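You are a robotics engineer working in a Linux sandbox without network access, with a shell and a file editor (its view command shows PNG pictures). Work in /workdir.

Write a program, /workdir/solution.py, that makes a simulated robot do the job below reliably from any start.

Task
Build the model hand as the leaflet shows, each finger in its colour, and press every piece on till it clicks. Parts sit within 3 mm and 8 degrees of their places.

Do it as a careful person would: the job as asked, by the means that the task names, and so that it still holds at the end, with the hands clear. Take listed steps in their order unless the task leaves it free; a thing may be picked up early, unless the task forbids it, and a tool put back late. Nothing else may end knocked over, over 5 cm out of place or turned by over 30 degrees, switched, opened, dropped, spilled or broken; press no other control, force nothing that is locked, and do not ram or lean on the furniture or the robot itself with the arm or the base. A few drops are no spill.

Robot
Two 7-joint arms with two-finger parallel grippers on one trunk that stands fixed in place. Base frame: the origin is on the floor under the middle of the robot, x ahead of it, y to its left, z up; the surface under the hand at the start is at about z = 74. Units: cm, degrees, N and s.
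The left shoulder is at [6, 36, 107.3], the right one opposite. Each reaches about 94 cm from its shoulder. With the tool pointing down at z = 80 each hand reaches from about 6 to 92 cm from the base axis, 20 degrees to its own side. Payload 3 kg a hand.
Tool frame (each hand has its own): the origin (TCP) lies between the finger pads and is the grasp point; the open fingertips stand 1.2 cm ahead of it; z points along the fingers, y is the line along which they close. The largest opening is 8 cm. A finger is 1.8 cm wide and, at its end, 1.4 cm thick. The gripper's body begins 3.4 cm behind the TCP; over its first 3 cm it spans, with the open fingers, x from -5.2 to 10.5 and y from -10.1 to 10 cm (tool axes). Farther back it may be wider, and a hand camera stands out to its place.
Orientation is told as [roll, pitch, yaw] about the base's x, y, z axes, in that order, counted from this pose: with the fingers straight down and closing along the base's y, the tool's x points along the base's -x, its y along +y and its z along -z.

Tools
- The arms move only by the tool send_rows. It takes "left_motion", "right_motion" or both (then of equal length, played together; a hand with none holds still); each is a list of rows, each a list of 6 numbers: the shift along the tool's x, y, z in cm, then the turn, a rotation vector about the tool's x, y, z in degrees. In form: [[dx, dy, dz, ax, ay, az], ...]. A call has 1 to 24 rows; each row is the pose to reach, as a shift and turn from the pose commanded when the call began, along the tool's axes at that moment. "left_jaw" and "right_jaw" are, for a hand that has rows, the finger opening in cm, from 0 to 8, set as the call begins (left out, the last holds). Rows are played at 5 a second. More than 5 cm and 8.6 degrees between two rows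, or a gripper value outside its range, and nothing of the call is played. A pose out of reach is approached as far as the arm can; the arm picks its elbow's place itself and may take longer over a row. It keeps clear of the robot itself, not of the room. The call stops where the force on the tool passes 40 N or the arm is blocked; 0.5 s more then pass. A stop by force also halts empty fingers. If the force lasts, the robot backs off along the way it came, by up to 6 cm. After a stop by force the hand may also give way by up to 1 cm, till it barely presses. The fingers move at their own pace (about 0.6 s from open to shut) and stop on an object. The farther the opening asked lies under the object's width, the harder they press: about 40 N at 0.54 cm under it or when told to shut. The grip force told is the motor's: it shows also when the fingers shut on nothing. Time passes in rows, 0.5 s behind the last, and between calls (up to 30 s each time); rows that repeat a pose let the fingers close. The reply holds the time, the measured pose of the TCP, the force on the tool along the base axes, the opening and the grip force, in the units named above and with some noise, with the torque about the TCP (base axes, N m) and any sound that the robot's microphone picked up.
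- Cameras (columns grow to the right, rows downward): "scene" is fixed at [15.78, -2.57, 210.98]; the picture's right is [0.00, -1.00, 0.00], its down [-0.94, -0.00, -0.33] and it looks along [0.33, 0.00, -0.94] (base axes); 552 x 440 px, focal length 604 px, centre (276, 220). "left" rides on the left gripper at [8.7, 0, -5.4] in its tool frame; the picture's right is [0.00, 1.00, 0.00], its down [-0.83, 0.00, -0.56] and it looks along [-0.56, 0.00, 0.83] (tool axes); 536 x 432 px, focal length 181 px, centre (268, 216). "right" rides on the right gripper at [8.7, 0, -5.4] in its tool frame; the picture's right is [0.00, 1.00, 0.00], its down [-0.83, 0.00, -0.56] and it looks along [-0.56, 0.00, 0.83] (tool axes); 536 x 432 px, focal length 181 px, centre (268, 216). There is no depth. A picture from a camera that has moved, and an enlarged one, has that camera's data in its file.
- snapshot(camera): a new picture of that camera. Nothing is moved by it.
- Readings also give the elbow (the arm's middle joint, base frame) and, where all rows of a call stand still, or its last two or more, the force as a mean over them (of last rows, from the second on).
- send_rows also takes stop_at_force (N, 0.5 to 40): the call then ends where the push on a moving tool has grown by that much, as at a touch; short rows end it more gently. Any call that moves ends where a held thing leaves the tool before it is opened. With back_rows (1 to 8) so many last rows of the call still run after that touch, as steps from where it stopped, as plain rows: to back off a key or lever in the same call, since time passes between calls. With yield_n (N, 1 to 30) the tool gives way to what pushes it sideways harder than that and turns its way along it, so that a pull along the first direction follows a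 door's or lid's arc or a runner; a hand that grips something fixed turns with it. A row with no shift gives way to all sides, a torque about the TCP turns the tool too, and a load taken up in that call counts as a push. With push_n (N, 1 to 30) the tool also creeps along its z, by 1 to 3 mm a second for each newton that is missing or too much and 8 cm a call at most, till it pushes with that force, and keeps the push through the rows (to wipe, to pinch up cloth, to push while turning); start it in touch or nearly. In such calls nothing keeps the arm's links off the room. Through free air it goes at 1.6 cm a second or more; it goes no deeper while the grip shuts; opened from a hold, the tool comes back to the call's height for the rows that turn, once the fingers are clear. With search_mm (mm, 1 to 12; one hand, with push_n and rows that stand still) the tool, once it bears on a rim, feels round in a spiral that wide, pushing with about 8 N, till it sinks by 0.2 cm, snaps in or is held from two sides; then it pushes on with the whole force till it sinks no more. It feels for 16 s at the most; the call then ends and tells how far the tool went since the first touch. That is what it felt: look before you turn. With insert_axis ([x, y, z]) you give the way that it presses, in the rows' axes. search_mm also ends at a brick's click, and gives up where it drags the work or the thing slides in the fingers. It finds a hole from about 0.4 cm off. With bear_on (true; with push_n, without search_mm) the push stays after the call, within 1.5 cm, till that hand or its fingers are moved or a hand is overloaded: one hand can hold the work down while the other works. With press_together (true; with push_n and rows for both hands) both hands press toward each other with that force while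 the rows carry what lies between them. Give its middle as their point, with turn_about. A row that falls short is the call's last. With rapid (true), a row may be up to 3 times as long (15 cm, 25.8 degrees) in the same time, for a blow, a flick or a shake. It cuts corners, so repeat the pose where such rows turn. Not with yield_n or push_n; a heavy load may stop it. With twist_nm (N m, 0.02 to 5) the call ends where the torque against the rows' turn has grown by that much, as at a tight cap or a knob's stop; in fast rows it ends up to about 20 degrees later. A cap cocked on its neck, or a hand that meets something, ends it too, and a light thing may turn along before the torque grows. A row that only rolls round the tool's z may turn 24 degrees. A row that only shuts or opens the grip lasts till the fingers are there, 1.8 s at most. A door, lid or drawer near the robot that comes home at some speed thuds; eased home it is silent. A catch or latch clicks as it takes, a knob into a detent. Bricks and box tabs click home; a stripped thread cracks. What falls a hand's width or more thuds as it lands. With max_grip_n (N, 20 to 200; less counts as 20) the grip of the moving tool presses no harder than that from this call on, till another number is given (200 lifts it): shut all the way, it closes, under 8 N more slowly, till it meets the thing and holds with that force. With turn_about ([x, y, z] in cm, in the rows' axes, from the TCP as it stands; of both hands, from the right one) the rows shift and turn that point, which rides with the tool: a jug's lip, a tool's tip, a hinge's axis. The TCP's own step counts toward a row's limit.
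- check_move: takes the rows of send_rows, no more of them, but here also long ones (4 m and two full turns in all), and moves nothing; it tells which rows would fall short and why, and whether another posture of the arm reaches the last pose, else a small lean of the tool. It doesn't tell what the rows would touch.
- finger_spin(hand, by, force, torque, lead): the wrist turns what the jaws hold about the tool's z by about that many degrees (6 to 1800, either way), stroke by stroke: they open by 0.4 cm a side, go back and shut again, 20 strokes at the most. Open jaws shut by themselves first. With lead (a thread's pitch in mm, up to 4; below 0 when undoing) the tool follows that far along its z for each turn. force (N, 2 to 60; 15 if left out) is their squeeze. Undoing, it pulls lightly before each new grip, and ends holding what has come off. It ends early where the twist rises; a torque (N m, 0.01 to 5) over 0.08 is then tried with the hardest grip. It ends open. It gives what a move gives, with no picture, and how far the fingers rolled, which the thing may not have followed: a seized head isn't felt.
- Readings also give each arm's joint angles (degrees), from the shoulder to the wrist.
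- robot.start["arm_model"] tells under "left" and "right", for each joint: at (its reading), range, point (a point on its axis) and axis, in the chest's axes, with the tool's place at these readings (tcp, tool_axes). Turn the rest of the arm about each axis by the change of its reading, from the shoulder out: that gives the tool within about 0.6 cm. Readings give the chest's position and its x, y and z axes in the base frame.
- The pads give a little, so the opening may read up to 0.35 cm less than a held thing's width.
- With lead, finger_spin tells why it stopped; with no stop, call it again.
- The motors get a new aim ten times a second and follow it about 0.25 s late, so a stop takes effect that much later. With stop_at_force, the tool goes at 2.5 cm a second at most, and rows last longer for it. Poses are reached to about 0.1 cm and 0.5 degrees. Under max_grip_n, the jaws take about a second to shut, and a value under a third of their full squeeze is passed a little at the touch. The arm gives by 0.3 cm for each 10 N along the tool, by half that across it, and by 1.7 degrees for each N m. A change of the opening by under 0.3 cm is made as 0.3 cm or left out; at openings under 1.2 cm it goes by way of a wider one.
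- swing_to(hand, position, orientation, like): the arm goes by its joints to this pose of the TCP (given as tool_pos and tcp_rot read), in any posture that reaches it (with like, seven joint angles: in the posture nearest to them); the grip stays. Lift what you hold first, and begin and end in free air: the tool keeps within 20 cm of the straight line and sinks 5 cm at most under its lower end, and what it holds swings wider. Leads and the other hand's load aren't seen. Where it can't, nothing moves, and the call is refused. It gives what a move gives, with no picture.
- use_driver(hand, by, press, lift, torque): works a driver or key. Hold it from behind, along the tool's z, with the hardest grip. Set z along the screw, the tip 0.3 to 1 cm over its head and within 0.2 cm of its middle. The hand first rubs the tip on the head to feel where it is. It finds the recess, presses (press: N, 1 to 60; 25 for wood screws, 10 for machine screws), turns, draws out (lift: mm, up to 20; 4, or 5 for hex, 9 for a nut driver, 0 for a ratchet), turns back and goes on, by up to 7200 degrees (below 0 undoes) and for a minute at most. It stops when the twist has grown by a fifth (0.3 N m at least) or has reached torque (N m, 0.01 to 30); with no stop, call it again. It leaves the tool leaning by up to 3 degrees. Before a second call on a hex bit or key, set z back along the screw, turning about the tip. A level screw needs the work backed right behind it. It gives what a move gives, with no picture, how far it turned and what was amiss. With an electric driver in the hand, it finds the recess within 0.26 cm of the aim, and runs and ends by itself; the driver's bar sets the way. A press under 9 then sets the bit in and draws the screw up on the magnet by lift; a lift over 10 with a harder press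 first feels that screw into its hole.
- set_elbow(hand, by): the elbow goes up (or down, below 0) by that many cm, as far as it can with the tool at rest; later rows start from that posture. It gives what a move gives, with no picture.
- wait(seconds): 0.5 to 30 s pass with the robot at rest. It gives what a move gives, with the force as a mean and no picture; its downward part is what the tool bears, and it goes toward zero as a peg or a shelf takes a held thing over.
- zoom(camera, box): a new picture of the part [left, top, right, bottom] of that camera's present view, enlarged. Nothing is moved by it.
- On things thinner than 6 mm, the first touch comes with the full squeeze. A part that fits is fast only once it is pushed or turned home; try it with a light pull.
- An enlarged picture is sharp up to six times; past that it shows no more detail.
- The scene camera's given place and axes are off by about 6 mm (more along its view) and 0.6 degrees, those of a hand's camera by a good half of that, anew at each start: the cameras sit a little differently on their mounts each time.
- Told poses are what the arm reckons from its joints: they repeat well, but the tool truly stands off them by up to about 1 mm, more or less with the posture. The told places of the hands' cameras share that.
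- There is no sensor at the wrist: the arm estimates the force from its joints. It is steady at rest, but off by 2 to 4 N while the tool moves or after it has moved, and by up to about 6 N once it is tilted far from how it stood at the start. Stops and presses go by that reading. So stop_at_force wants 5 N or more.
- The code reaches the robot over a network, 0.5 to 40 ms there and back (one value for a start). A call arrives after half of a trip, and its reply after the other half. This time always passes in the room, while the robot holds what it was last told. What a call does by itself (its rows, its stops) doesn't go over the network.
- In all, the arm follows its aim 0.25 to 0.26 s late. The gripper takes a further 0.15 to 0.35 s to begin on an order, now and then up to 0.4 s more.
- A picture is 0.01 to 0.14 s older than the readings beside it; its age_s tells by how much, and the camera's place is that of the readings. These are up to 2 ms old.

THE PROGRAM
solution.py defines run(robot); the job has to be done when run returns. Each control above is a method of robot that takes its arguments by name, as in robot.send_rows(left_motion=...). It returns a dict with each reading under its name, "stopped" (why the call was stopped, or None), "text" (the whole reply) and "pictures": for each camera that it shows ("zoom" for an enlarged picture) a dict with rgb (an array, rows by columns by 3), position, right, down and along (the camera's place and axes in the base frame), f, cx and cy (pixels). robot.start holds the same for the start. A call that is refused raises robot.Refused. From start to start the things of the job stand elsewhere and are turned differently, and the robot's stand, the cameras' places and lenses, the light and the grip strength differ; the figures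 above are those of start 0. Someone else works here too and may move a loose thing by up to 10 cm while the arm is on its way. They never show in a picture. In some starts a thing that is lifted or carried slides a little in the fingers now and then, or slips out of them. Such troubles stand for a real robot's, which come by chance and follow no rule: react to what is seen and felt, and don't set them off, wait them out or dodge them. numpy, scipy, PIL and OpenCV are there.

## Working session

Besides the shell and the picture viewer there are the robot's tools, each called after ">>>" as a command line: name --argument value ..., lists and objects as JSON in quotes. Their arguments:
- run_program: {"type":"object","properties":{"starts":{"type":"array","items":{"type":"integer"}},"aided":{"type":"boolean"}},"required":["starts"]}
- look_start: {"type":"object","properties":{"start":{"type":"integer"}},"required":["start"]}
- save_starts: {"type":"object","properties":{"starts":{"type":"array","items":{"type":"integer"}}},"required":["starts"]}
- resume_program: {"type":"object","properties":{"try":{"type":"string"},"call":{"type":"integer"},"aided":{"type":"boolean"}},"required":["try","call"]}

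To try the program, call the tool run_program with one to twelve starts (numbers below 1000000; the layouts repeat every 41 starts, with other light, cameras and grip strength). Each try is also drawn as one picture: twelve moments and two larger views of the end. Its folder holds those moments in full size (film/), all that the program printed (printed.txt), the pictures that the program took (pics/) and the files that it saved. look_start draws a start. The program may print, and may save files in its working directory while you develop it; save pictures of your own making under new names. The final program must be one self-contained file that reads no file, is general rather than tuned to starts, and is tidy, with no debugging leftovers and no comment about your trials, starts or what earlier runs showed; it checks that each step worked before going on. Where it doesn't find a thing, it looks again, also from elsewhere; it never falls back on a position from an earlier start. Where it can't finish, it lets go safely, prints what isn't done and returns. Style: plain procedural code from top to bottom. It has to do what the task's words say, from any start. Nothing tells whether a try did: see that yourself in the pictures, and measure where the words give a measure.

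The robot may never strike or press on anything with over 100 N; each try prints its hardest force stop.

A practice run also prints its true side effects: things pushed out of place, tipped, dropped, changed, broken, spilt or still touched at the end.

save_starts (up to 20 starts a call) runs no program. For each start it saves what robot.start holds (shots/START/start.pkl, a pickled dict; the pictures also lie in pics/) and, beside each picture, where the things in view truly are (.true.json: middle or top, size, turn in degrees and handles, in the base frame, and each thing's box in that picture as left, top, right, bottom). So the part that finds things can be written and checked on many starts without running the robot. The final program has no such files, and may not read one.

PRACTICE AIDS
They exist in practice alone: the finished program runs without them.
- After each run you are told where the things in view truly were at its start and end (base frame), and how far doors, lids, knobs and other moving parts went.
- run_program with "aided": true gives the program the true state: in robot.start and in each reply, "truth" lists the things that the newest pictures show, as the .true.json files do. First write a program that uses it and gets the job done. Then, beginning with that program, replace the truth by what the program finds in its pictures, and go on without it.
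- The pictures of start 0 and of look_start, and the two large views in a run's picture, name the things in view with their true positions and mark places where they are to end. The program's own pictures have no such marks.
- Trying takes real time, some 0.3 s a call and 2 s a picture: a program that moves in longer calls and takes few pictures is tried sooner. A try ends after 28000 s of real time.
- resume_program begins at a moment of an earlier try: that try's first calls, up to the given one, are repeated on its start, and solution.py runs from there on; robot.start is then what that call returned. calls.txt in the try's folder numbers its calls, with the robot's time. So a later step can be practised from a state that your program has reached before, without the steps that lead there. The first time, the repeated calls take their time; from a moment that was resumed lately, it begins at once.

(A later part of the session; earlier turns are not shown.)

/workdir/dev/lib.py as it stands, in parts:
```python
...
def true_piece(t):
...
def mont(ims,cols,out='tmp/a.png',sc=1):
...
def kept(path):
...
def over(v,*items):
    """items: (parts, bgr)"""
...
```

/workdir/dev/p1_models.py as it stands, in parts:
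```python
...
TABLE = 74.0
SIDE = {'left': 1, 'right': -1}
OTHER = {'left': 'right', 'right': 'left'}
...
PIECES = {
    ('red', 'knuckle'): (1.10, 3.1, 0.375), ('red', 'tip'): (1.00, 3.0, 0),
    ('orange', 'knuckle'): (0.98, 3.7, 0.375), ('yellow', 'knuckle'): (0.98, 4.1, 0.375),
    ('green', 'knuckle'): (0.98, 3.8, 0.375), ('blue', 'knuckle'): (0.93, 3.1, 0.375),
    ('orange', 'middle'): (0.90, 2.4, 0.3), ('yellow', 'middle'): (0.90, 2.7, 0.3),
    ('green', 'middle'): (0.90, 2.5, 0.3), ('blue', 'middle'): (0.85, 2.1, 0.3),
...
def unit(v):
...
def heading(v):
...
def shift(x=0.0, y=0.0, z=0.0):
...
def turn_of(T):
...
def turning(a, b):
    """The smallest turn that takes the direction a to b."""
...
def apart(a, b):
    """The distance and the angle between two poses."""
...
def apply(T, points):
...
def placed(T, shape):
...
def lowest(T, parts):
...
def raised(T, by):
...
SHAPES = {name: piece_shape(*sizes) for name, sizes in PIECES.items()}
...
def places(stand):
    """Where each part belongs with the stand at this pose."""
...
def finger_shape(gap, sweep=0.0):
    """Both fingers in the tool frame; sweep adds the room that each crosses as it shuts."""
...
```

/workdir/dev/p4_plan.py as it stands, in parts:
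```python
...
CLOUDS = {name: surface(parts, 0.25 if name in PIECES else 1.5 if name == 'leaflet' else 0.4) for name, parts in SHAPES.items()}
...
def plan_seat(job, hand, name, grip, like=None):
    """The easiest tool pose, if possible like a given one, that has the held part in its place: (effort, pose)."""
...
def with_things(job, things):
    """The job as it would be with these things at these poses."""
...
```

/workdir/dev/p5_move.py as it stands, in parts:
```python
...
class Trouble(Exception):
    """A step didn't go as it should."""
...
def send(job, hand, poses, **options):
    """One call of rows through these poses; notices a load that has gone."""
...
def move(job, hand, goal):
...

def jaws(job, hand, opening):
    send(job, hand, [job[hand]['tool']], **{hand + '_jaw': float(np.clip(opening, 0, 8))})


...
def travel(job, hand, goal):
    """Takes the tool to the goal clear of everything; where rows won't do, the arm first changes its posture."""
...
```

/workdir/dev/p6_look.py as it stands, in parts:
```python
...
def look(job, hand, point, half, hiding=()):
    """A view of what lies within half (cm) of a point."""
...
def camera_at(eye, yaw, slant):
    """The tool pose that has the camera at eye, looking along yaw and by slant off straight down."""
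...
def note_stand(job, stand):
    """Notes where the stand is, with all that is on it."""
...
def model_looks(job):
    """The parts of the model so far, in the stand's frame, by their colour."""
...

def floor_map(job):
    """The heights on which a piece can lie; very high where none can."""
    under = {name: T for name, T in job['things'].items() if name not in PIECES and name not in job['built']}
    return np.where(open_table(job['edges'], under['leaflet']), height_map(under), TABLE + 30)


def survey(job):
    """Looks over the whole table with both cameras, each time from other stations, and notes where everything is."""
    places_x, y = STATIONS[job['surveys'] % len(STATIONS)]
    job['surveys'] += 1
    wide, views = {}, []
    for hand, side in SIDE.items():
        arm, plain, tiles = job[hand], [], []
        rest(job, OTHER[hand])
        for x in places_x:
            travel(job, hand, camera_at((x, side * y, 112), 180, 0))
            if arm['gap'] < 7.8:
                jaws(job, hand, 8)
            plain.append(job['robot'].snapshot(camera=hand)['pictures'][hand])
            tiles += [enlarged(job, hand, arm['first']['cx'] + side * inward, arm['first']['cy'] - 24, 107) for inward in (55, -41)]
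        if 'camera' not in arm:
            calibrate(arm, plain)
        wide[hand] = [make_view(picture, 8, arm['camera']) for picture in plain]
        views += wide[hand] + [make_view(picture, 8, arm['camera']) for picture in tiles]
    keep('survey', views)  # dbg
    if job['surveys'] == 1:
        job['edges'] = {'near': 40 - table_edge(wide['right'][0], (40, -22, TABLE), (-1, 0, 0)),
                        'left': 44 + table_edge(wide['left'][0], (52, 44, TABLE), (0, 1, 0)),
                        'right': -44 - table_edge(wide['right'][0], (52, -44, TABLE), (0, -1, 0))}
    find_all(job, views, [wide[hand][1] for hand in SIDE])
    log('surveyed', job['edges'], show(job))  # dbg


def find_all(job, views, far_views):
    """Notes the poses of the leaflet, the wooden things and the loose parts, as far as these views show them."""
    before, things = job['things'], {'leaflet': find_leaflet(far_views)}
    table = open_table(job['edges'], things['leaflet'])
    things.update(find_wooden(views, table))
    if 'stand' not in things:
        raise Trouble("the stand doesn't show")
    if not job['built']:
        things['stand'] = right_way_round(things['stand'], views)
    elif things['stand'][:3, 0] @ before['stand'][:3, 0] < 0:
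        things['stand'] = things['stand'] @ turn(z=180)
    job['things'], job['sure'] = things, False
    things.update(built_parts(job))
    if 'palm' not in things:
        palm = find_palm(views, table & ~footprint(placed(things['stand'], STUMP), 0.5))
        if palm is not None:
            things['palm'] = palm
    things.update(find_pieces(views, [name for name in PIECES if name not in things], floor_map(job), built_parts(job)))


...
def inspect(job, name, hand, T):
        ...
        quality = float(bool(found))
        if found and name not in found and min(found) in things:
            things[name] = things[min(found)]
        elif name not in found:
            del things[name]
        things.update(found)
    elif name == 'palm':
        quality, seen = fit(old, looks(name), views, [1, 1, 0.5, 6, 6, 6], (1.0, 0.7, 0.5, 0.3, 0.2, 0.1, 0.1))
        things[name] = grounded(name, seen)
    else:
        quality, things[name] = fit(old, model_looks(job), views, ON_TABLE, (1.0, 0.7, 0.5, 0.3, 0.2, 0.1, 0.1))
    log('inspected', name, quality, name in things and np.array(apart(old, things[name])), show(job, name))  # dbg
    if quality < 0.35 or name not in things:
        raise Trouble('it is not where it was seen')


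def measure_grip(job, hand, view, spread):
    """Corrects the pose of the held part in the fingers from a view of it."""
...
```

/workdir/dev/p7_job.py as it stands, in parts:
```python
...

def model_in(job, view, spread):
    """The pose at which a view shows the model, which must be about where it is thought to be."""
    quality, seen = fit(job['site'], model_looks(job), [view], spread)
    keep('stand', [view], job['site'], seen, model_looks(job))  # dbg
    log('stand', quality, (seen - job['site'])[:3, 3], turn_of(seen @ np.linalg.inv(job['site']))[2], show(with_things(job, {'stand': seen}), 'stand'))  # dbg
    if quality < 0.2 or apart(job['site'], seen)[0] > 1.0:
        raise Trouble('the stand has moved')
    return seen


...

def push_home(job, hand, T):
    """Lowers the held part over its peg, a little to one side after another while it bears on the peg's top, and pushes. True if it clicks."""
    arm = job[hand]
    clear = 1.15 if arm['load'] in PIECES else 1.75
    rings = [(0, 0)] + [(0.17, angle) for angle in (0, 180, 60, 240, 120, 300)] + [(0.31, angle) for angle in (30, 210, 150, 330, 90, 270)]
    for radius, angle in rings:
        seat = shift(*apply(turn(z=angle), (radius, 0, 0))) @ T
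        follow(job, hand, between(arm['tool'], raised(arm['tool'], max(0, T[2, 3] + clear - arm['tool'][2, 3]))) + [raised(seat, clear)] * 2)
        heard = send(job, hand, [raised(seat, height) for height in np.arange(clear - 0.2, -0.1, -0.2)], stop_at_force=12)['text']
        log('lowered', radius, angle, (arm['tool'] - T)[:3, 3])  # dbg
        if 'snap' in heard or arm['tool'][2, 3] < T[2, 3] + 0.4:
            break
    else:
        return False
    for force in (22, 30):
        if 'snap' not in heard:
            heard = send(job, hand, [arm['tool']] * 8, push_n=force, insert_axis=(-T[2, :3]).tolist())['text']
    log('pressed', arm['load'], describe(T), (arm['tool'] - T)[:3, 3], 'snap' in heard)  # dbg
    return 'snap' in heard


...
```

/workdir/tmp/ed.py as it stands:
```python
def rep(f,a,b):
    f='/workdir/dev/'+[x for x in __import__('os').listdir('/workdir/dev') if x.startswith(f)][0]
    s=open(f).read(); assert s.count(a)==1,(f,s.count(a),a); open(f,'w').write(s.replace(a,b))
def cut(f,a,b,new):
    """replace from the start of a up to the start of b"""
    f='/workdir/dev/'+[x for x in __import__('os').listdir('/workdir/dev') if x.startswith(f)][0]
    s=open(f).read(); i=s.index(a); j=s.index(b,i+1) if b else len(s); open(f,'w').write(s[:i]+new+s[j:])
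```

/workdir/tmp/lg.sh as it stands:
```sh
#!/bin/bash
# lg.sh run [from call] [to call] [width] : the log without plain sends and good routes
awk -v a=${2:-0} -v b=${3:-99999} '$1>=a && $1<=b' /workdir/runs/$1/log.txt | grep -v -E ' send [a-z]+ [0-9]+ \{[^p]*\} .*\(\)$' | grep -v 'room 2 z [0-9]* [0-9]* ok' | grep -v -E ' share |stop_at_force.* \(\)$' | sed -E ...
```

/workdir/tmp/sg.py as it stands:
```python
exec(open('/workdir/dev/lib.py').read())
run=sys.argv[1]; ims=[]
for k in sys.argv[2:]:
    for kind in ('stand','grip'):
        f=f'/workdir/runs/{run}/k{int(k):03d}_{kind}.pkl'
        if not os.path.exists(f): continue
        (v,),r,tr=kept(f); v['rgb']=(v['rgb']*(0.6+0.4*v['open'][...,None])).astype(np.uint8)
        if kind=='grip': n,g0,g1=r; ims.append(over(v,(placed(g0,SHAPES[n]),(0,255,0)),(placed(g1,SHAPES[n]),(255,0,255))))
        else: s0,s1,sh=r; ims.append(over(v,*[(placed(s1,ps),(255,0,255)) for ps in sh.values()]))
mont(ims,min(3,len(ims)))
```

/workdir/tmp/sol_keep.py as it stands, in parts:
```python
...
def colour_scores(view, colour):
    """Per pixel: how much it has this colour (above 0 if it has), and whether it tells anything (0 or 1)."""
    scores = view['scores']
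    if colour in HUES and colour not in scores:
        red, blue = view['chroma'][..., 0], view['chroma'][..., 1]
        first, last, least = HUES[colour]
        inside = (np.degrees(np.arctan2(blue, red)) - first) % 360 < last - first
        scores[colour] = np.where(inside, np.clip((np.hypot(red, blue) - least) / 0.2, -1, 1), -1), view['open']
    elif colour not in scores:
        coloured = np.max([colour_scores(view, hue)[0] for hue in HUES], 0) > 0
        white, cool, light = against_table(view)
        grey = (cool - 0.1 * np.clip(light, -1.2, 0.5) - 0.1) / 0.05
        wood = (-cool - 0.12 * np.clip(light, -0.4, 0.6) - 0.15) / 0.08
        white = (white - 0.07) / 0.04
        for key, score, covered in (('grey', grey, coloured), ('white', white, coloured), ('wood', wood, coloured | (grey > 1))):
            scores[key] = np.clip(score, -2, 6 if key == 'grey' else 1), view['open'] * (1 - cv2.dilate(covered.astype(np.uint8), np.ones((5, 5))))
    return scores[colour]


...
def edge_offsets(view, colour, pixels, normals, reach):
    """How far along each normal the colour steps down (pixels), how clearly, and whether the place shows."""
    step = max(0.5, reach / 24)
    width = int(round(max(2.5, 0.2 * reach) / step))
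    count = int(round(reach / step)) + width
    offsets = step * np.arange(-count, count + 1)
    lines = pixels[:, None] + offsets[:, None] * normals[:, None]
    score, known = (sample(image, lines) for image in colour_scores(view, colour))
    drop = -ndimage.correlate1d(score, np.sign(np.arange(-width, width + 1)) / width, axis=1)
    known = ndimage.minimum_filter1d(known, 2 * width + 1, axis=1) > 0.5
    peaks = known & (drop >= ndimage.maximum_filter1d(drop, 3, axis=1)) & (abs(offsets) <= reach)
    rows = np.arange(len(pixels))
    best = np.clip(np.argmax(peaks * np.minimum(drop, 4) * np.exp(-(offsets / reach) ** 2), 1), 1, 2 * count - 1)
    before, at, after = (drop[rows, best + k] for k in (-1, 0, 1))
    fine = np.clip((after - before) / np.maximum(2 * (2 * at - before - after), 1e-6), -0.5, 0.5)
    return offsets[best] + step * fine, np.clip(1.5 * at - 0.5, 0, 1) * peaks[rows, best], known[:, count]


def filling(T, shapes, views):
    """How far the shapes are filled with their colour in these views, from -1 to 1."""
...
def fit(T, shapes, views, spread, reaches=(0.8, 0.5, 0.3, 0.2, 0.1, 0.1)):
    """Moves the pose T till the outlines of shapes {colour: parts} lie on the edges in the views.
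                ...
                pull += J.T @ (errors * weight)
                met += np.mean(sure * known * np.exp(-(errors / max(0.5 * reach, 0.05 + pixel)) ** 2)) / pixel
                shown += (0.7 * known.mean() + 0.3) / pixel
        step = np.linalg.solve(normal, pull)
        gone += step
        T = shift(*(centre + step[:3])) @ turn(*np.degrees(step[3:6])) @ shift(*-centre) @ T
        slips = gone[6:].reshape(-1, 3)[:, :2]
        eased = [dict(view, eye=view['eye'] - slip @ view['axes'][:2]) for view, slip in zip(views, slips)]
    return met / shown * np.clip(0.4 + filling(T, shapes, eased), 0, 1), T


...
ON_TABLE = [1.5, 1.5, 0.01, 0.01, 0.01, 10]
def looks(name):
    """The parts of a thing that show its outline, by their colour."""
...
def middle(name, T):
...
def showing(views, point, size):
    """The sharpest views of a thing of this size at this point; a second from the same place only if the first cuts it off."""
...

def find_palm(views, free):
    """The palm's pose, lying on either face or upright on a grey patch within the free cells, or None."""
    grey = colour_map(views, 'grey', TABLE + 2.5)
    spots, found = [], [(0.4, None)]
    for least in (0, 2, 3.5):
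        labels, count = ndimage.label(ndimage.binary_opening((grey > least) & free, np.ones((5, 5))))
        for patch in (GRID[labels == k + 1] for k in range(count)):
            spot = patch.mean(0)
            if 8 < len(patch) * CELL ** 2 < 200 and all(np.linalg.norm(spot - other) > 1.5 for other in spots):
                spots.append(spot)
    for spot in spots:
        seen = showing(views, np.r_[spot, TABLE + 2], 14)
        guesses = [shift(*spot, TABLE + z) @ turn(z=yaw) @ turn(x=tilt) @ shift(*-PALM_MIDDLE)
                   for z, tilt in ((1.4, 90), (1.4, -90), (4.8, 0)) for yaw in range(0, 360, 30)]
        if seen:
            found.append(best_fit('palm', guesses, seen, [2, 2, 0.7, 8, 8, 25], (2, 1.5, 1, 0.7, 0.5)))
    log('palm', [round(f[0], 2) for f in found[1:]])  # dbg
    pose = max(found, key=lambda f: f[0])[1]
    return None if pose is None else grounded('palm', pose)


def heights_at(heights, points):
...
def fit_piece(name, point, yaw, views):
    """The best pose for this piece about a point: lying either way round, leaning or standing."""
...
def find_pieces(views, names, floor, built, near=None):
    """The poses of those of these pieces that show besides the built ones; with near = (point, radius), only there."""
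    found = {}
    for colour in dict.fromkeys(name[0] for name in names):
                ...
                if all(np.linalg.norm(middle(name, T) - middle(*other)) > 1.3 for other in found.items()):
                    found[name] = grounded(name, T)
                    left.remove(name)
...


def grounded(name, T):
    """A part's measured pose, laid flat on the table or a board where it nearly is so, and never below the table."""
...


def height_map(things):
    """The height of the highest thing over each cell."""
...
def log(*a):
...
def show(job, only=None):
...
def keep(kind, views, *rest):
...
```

View /workdir/tmp/a.png

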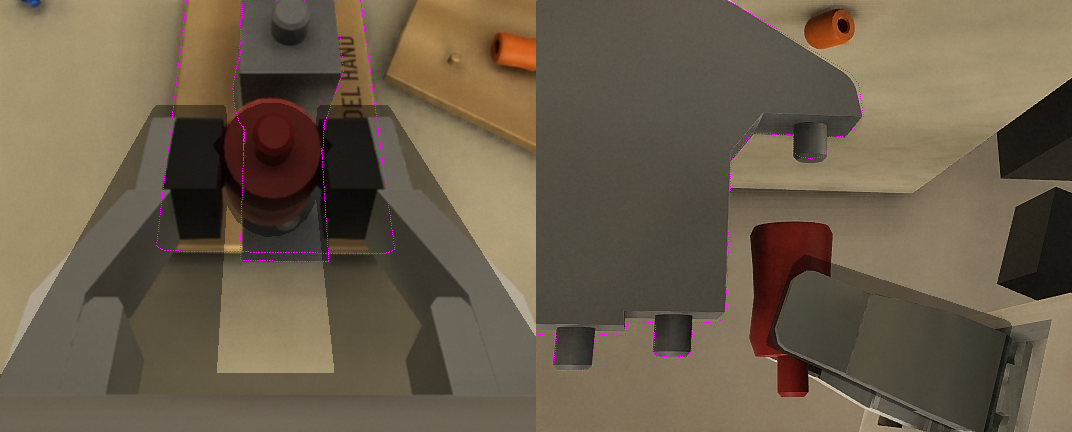

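```bash
cd /workdir; cat > tmp/si.py <<'E'
exec(open('/workdir/dev/lib.py').read())
ims=[]
for k in sys.argv[2:]:
    views,(n,th),tr=kept(f'{sys.argv[1]}/k{int(k):03d}_inspect.pkl')
    if n in PIECES:
        T0=true_piece(tr[n]) if n in tr else th[n]
        q,T=fit_piece(n,middle(n,th[n]),heading(th[n][:3,2]),views)
    else:
        T0=th[n]; q,T=fit(T0,looks(n),views,[1,1,.5,6,6,6],(1.0, 0.7, 0.5, 0.3, 0.2, 0.1, 0.1))
    print(n,q,middle(n,T),middle(n,T0),T[:3,2],T0[:3,2],[v['eye'] for v in views])
    for v in views:
        ims.append(over(v,(placed(T0,SHAPES[n]),(0,255,0)),(placed(T,SHAPES[n]),(255,0,255))))
    v=views[0]; s=colour_scores(v,list(looks(n))[0])[0]; ims.append(cv2.cvtColor(np.clip(127+127*s,0,255).astype(np.uint8),cv2.COLOR_GRAY2BGR))
mont(ims,3)
E
python tmp/si.py 022_start8 101
```

```text
('red', 'knuckle') 0.865468699131805 [53.75 20.75 74.72] [54.2  20.66 74.99] [ 0.99 -0.15 -0.04] [ 0.99 -0.16  0.02] [array([64.3 , 15.06, 86.54]), array([65.09, 20.03, 83.5 ])]
```

View /workdir/tmp/a.png

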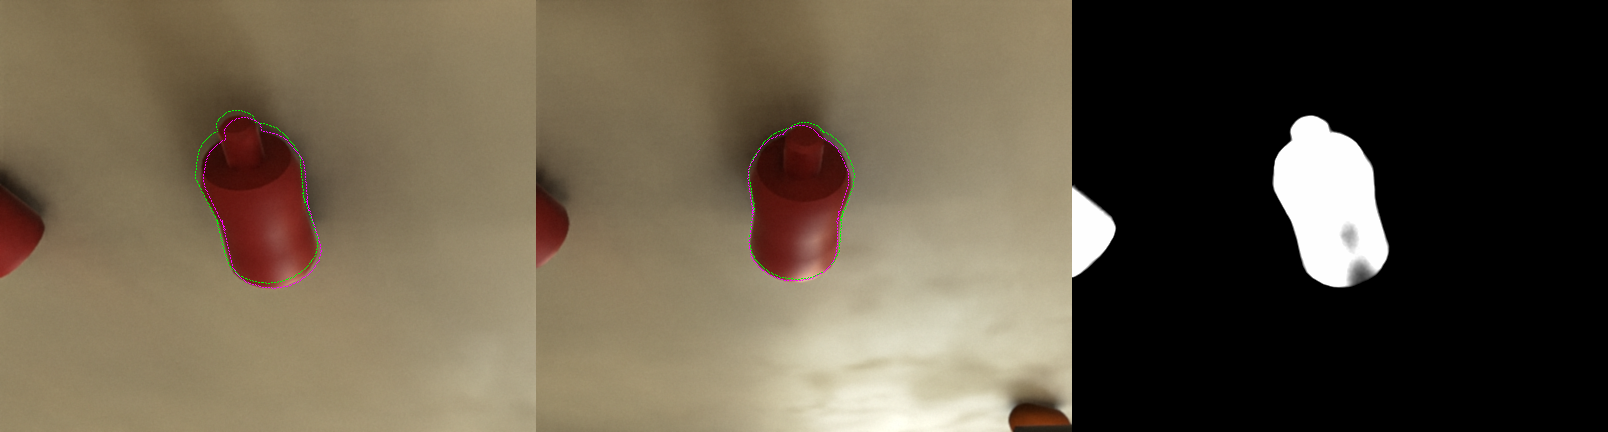

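```bash
cd /workdir; cat > tmp/e.py <<'E'
exec(open('/workdir/tmp/ed.py').read())
rep('p2','''    elif colour not in scores:
        coloured''','''    elif colour == 'any':
        scores.setdefault(colour, (np.dstack([view['light'], 1.5 * view['chroma']]) / np.float32(0.15), view['open']))
    elif colour not in scores:
        coloured''')
rep('p2','''    """How far along each normal the colour steps down (pixels), how clearly, and whether the place shows."""''','''    """How far along each normal the colour ends, or for 'any' changes (pixels); how clearly; and whether the place shows."""''')
rep('p2','''    known = ndimage.minimum_filter1d''','''    drop = np.linalg.norm(drop, axis=2) if colour == 'any' else drop
    known = ndimage.minimum_filter1d''')
rep('p2','''    return met / shown * np.clip(0.4 + filling(T, shapes, eased), 0, 1), T''','''    return met / shown * (1 if 'any' in shapes else np.clip(0.4 + filling(T, shapes, eased), 0, 1)), T''')
cut('p3','def grounded(','def height_map','''def grounded(name, T, floor, views):
    """A part's measured pose, never below the table; where it lies about flat on even ground, it is laid exactly so and fitted again."""
    centre = middle(name, T)
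    if name == 'palm':
        half, up, lean, play = 1.2, T[:3, 1] * np.sign(T[2, 1]), 4.5, 0.35
    else:
        half, up, lean, play = 0.97 * PIECES[name][0], unit((0, 0, 1) - T[2, 2] * T[:3, 2] + 1e-9), 10, 0.7
    under = heights_at(floor, apply(T, CLOUDS[name]))
    ground = np.median(under)
    if np.mean(abs(under - ground) < 0.2) > 0.7 and up[2] > np.cos(np.radians(lean)) and abs(centre[2] - half - ground) < play:
        flat = shift(*centre[:2], ground + half) @ turning(up, (0, 0, 1)) @ shift(*-centre) @ T
        return fit(flat, looks(name), showing(views, centre, 5), ON_TABLE)[1]
    return raised(T, max(0, TABLE - lowest(T, SHAPES[name])))


''')
rep('p3',"found[name] = grounded(name, T)","found[name] = grounded(name, T, floor, views)")
rep('p3',"def find_palm(views, free):","def find_palm(views, free, floor):")
rep('p3',"grounded('palm', pose)","grounded('palm', pose, floor, views)")
rep('p6',"STUMP), 0.5))\n","STUMP), 0.5), floor_map(job))\n")
rep('p6',"things[name] = grounded(name, seen)","things[name] = grounded(name, seen, floor_map(job, name), views)")
rep('p6','''def floor_map(job):
    """The heights on which a piece can lie; very high where none can."""
    under = {name: T for name, T in job['things'].items() if name not in PIECES and name not in job['built']}
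''','''def floor_map(job, without=None):
    """The heights on which a part can lie; very high where none can."""
    under = {name: T for name, T in job['things'].items() if name not in [*PIECES, *job['built'], without]}
''')
E
python tmp/e.py; sed -i "s/^    th={n:grounded.*$//" dev/lib.py; cat > tmp/t.py <<'E'
exec(open('/workdir/dev/lib.py').read())
views,(n,th),tr=kept('022_start8/k101_inspect.pkl')
q,T=fit_piece(n,middle(n,th[n]),heading(th[n][:3,2]),views); print(middle(n,grounded(n,T,height_map({}),views)),middle(n,true_piece(tr[n])))
for f in sorted(glob.glob('runs/0[12][0-9]_start8/k*_stand.pkl')):
    (v,),(s0,s1,sh),tr=kept('/workdir/'+f); t=shift(*tr['stand']['centre'][:2],TABLE)
    al=[p for ps in sh.values() for p in ps]; o=[]
    for d in ((0,0),(0.4,0.3),(1.5,1.5),(0,3),(3,0)):
        q,T=fit(shift(*d)@t,{'any':al},[v],[.5,.5,.01,.01,.01,1.5]); o.append('%.2f %s'%(q,(T-t)[:2,3]))
    print(f[5:25],(s1-t)[:2,3],*o)
E
python tmp/t.py
```

```text
[54.07 20.68 75.06] [54.2  20.66 74.99]
016_start8/k081_stan [ 0.05 -0.03] 0.83 [ 0.08 -0.17] 0.83 [ 0.16 -0.11] 0.06 [1.46 1.3 ] 0.36 [0.02 3.19] 0.33 [ 3.1  -0.16]
016_start8/k115_stan [ 0.19 -0.02] 0.67 [ 0.17 -0.06] 0.67 [ 0.19 -0.06] 0.12 [1.53 1.41] 0.19 [0.24 3.06] 0.26 [ 2.74 -0.15]
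018_start8/k113_stan [ 0.14 -0.05] 0.65 [ 0.16 -0.07] 0.66 [ 0.2  -0.07] 0.13 [1.43 1.47] 0.21 [-0.23  2.82] 0.34 [ 2.86 -0.11]
018_start8/k142_stan [-0.19 -0.03] 0.36 [-0.15 -0.08] 0.32 [ 0.11 -0.06] 0.06 [1.79 1.55] 0.17 [-0.14  2.85] 0.23 [ 3.07 -0.1 ]
018_start8/k153_stan [-0.01 -0.06] 0.37 [ 0.14 -0.09] 0.38 [ 0.2  -0.07] 0.09 [1.48 1.55] 0.23 [-0.19  2.82] 0.25 [ 3.12 -0.1 ]
018_start8/k163_stan [ 0.11 -0.05] 0.41 [ 0.   -0.07] 0.41 [ 0.35 -0.06] 0.10 [1.29 1.57] 0.23 [-0.23  2.78] 0.25 [ 3.13 -0.09]
019_start8/k115_stan [ 0.36 -0.09] 0.73 [ 0.17 -0.07] 0.73 [ 0.19 -0.06] 0.09 [1.42 1.35] 0.11 [-0.01  2.91] 0.50 [ 2.92 -0.09]
019_start8/k119_stan [ 0.09 -0.09] 0.33 [0.02 0.12] 0.34 [0.08 0.28] 0.05 [1.48 0.92] 0.05 [0.07 2.93] 0.05 [2.79 0.12]
019_start8/k124_stan [ 0.1  -0.08] 0.33 [0.02 0.13] 0.34 [0.08 0.3 ] 0.06 [1.38 0.91] 0.03 [0.12 2.96] 0.05 [2.8  0.14]
022_start8/k114_stan [-0.18  0.02] 0.32 [-0.19 -0.01] 0.25 [ 0.12 -0.  ] 0.07 [1.49 1.5 ] 0.10 [-0.52  3.13] 0.21 [ 3.   -0.02]
022_start8/k121_stan [-0.    0.02] 0.38 [0.  0.2] 0.40 [0.04 0.36] 0.03 [1.48 1.49] 0.17 [-0.15  2.83] 0.02 [2.74 0.02]
```

```bash
cd /workdir; cat > tmp/e.py <<'E'
exec(open('/workdir/tmp/ed.py').read())
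cut('p7','def model_in(','def push_home','''def model_in(job, view, shapes, spread, least):
    """The pose at which a view shows these parts of the model, which must be about where it is thought to be."""
    quality, seen = fit(job['site'], shapes, [view], spread)
    keep('stand', [view], job['site'], seen, shapes)  # dbg
    log('stand', quality, (seen - job['site'])[:3, 3], turn_of(seen @ np.linalg.inv(job['site']))[2], show(with_things(job, {'stand': seen}), 'stand'))  # dbg
    if quality < least or apart(job['site'], seen)[0] > 1.0:
        raise Trouble('the stand has moved')
    return seen


def side_view(job, hand, point, half):
    """The other hand's view of the held part and the peg under it, shifted so that it has the peg just where it is thought to be."""
    arm, other = job[hand], job[OTHER[hand]]
    near_finger = min(placed(arm['tool'], finger_shape(arm['gap'] - 0.2, 0.1)), key=lambda part: np.linalg.norm(part.mean(0) - other['tool'][:3, 3]))
    view = look(job, OTHER[hand], point, half, [near_finger])
    seat = places(np.eye(4))[arm['load']][:3, 3]
    parts = [(np.linalg.norm(part - seat, axis=1).min(), part) for parts in model_looks(job).values() for part in parts]
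    spread = np.r_[0.5 * abs(view['axes'][0, :2]) + 0.01, 0.4, 0.01, 0.01, 0.01]
    seen = model_in(job, view, {'any': [part for distance, part in parts if distance < 4.5]}, spread, 0.2)
    quality, exact = fit(seen, {'any': [part for distance, part in parts if distance < 1.3]}, [view], spread / 4, (0.15, 0.1, 0.1))
    log('exact', quality, (exact - seen)[:3, 3])  # dbg
    return dict(view, eye=view['eye'] + (job['site'] - exact)[:3, 3])


def line_up(job, hand, T):
    """Holds the part over its place and measures it against the model: across the fingers with
    this hand's camera, along them with the other's. Gives the tool pose that seats it, or None."""
    arm, other = job[hand], OTHER[hand]
    name = arm['load']
    height, half, rise = (2.2, 7, 4) if name in PIECES else (4.0, 13, 16)
    travel(job, hand, raised(T, height + 2))
    move(job, hand, raised(T, height))
    point = apply(places(job['site'])[name], (0, 0, 2.3))
    view = look(job, hand, point - (0, 0, 5), 9, placed(arm['tool'] @ arm['grip'], SHAPES[name]))
    note_stand(job, model_in(job, view, model_looks(job), [0.4, 0.4, 0.01, 0.01, 0.01, 1.5], 0.12))
    eye = point + 27 * T[:3, 1] * np.sign(T[1, 1]) * SIDE[other] + 4 * T[:3, 2] * (1, 1, 0) + (0, 0, rise)
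    jaws(job, other, 8)
    travel(job, other, camera_at(eye, heading(point - eye), 62))
    for _ in range(3):
        before = arm['grip']
        measure_grip(job, hand, side_view(job, hand, point, half), [0.4, 0.02, 0.4, 0.3, 5, 0.3])
        T = plan_seat(job, hand, name, arm['grip'], T)[1]
        if T is None or (apart(before, arm['grip'])[0] < 0.6 and apart(before, arm['grip'])[1] < 6):
            break
        travel(job, hand, raised(T, height))
    return T


''')
rep('p5','''def jaws(job, hand, opening):
    send(''','''def jaws(job, hand, opening):
    if abs(job[hand]['gap'] - opening) > 0.15:
        send(''')
rep('p6','''            if arm['gap'] < 7.8:
                jaws(job, hand, 8)
''','''            jaws(job, hand, 8)
''')
rep('p6','''        if arm['gap'] < 7.8:
            jaws(job, hand, 8)
''','''        jaws(job, hand, 8)
''')
E
python tmp/e.py; python dev/build.py PATIENCE=1 LAST=12 resume=runs/016_start8/c02.pkl
```

```text
resume at call 92
1686 lines
```

>>> resume_program --try "016_start8" --call 92 --aided true

```text
start 8: the program crashed; ended at 219 s after 90 calls; force stops 0; side effects: model orange0 is still touched; picture: runs/023_start8/film.png
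truly, at the start (base frame, cm): wrist stand middle [62.7, -4.0, 77.8], turned 2.0 degrees; printed palm middle [73.1, -26.7, 79.3], turned -90.0 degrees; red knuckle joint middle [54.6, 20.6, 75.0], turned 81.0 degrees; red finger tip middle [55.3, 27.4, 74.9], turned 108.0 degrees; orange knuckle joint middle [66.8, 9.1, 75.8], turned -111.0 degrees; orange finger joint middle [50.0, -20.2, 75.8], turned -13.0 degrees; orange finger tip middle [37.3, 12.1, 74.8], turned 147.0 degrees; yellow knuckle joint middle [69.1, -38.5, 74.9], turned -61.0 degrees; yellow finger joint middle [77.1, 22.3, 74.9], turned -23.0 degrees; yellow finger tip middle [83.5, -28.6, 74.8], turned -14.0 degrees; green knuckle joint middle [66.7, -14.2, 74.9], turned 75.0 degrees; green finger joint middle [77.0, 11.9, 74.9], turned 109.0 degrees; green finger tip middle [71.0, 30.4, 74.8], turned 4.0 degrees; blue knuckle joint middle [85.3, -19.3, 74.9], turned 172.0 degrees; blue finger joint middle [54.8, 8.6, 74.8], turned -58.0 degrees; blue finger tip middle [66.3, 20.6, 75.6], turned 132.0 degrees
truly, at the end (base frame, cm): wrist stand middle [47.8, -6.5, 77.8], turned 0.0 degrees; printed palm middle [46.1, -6.5, 85.0], turned 0.0 degrees; red knuckle joint middle [41.0, -6.5, 85.8], turned 95.0 degrees; red finger tip middle [41.0, -6.4, 88.3], turned 94.0 degrees; orange knuckle joint middle [44.1, -6.6, 93.3], turned -59.0 degrees; orange finger joint middle [50.0, -20.2, 75.8], turned -13.0 degrees; orange finger tip middle [37.3, 12.1, 74.8], turned 147.0 degrees; yellow knuckle joint middle [69.1, -38.5, 74.9], turned -61.0 degrees; yellow finger joint middle [77.1, 22.3, 74.9], turned -23.0 degrees; yellow finger tip middle [83.5, -28.6, 74.8], turned -14.0 degrees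; green knuckle joint middle [66.7, -14.2, 74.9], turned 75.0 degrees; green finger joint middle [77.0, 11.9, 74.9], turned 109.0 degrees; green finger tip middle [71.0, 30.4, 74.8], turned 4.0 degrees; blue knuckle joint middle [85.3, -19.3, 74.9], turned 172.0 degrees; blue finger joint middle [54.8, 8.6, 74.8], turned -58.0 degrees; blue finger tip middle [66.3, 20.6, 75.6], turned 132.0 degrees
orange knuckle: the stand has moved
stopped at trouble
```

```bash
cd /workdir; bash tmp/lg.sh 023_start8 0 999 200; python tmp/sg.py 023_start8 $(ls runs/023_start8/k*stand.pkl | sed -E 's/.*k0*([0-9]+)_.*/\1/' | tail -4)
```

```text
92 t0 r1 plan (red knuckle) 108.50 (left (171 20) 3.60)
101 t126 r14 inspected (red knuckle) 1.00 [0.11 2.93] ((rk [54.45 20.6 75.06] 81 90 err [-0.15 -0. 0.06] 81.00 89))
101 t126 r15 plan (red knuckle) 105.45 (left (171 20) 3.60)
107 t133 r21 picked (red knuckle) 0.03 2.02 2.20
114 t141 r31 stand 0.33 [-0.25 -0.51 0. ] -0.33 ((stand [47.67 -6.52 77.8 ] 0 0 err [-0.13 -0.02 -0. ] 0.00 0))
115 t143 r33 route right roll -6 room 0 z None 1 [96 -25 -89 153 5 31 -101]
115 t143 r33 route right roll 354 room 0 z None 1 [96 -57 -55 110 -36 100 -204]
118 t147 r36 swing right [51.45 -20.53 112. ] [57. -18. -44. 128. 17. 66. -96.] [56. -18. -43. 128. 17. 66. -97.]
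121 t149 r40 stand 0.52 [0.17 -0.01 0.04] -0.00 ((stand [47.84 -6.53 77.84] 0 0 err [0.04 -0.03 0.04] 0.00 0))
121 t149 r40 exact 0.87 [-0. 0. 0.02]
121 t149 r40 grip (red knuckle) 0.77 1 [-0.01 -0. 0.08] [0.01 0.27 0.02] ((rk [41.2 -6.01 87.91] -36 0 err [-0.1 -0.01 -0.09] 95.00 1))
123 t152 r43 send left 6 {stop_at_force:12} [40.25 -6.57 86.94] off [0.43 0.63] 2.02 [32 29 36 132 -105 78 -29] ( touch6
123 t152 r43 lowered 0 0 [-0.07 -0.03 0.37]
124 t154 r46 send left 8 {push_n:22 insert_axis:(-0.94 -0.00 0.35)} [40.31 -6.57 86.45] off [0.49 0.76] 2.02 [32 30 36 132 -106 79 -28] (heard: snap)
124 t154 r46 pressed (red knuckle) (-174 -70) [-0.01 -0.03 -0.12] True
126 t157 r48 STEP 13
126 t157 r49 plan (red tip) 28.95 (left (-162 20) 3.40)
137 t168 r58 inspected (red tip) 1.00 [0.21 3.71] ((rt [55.3 27.46 74.97] 108 90 err [-0. 0.06 0.07] 108.00 92))
137 t168 r59 plan (red tip) 28.97 (left (-162 20) 3.39)
144 t176 r64 picked (red tip) 0.09 1.86 1.99
150 t183 r73 stand 0.58 [-0.08 -0.02 0. ] -0.03 ((stand [47.59 -6.54 77.8 ] 0 0 err [-0.21 -0.04 -0. ] 0.00 0))
153 t185 r76 stand 0.52 [0.19 0.01 -0.06] 0.00 ((stand [47.78 -6.52 77.74] 0 0 err [-0.02 -0.02 -0.06] 0.00 0))
153 t185 r76 exact 0.74 [0. 0. -0.01]
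153 t185 r76 grip (red tip) 0.86 1 [0.04 -0. -0.02] [0.01 -1.64 0.01] ((rt [40.95 -6.43 90.59] 84 1 err [-0.15 -0.03 0.09] 93.00 2))
155 t188 r80 lowered 0 0 [0.04 -0.01 0.35]
156 t190 r83 send left 8 {push_n:22 insert_axis:(-0.95 -0.00 0.31)} [40.19 -6.59 88.8 ] off [0.43 0.55] 1.84 [35 26 34 133 -104 78 -29] (heard: snap)
156 t190 r83 pressed (red tip) (-174 -72) [0.01 -0.03 -0.08] True
158 t193 r86 STEP 12
158 t193 r86 plan (orange knuckle) 169.00 (left (158 -24) 2.63)
169 t203 r96 neighbour long board 0.58 (0.10 0.06)
169 t203 r96 inspected (orange knuckle) 1.00 [0.32 18.04] ((ok [66.65 9.07 75.95] 249 90 err [-0.15 -0.03 0.15] -111.00 90))
169 t203 r97 plan (orange knuckle) 187.71 (left (159 -24) 2.64)
175 t210 r101 picked (orange knuckle) 0.07 1.78 1.94
182 t219 r112 stand 0.00 [-0.4 -0.18 -0. ] -0.22 ((stand [47.19 -6.71 77.8 ] -1 0 err [-0.61 -0.21 -0. ] 0.00 0))
182 t219 r112 TROUBLE (orange knuckle) the stand has moved
182 t219 r112 model_in:1431 < line_up:1459 < press_on:1501 < add_part:1559 < do_step:1582
```

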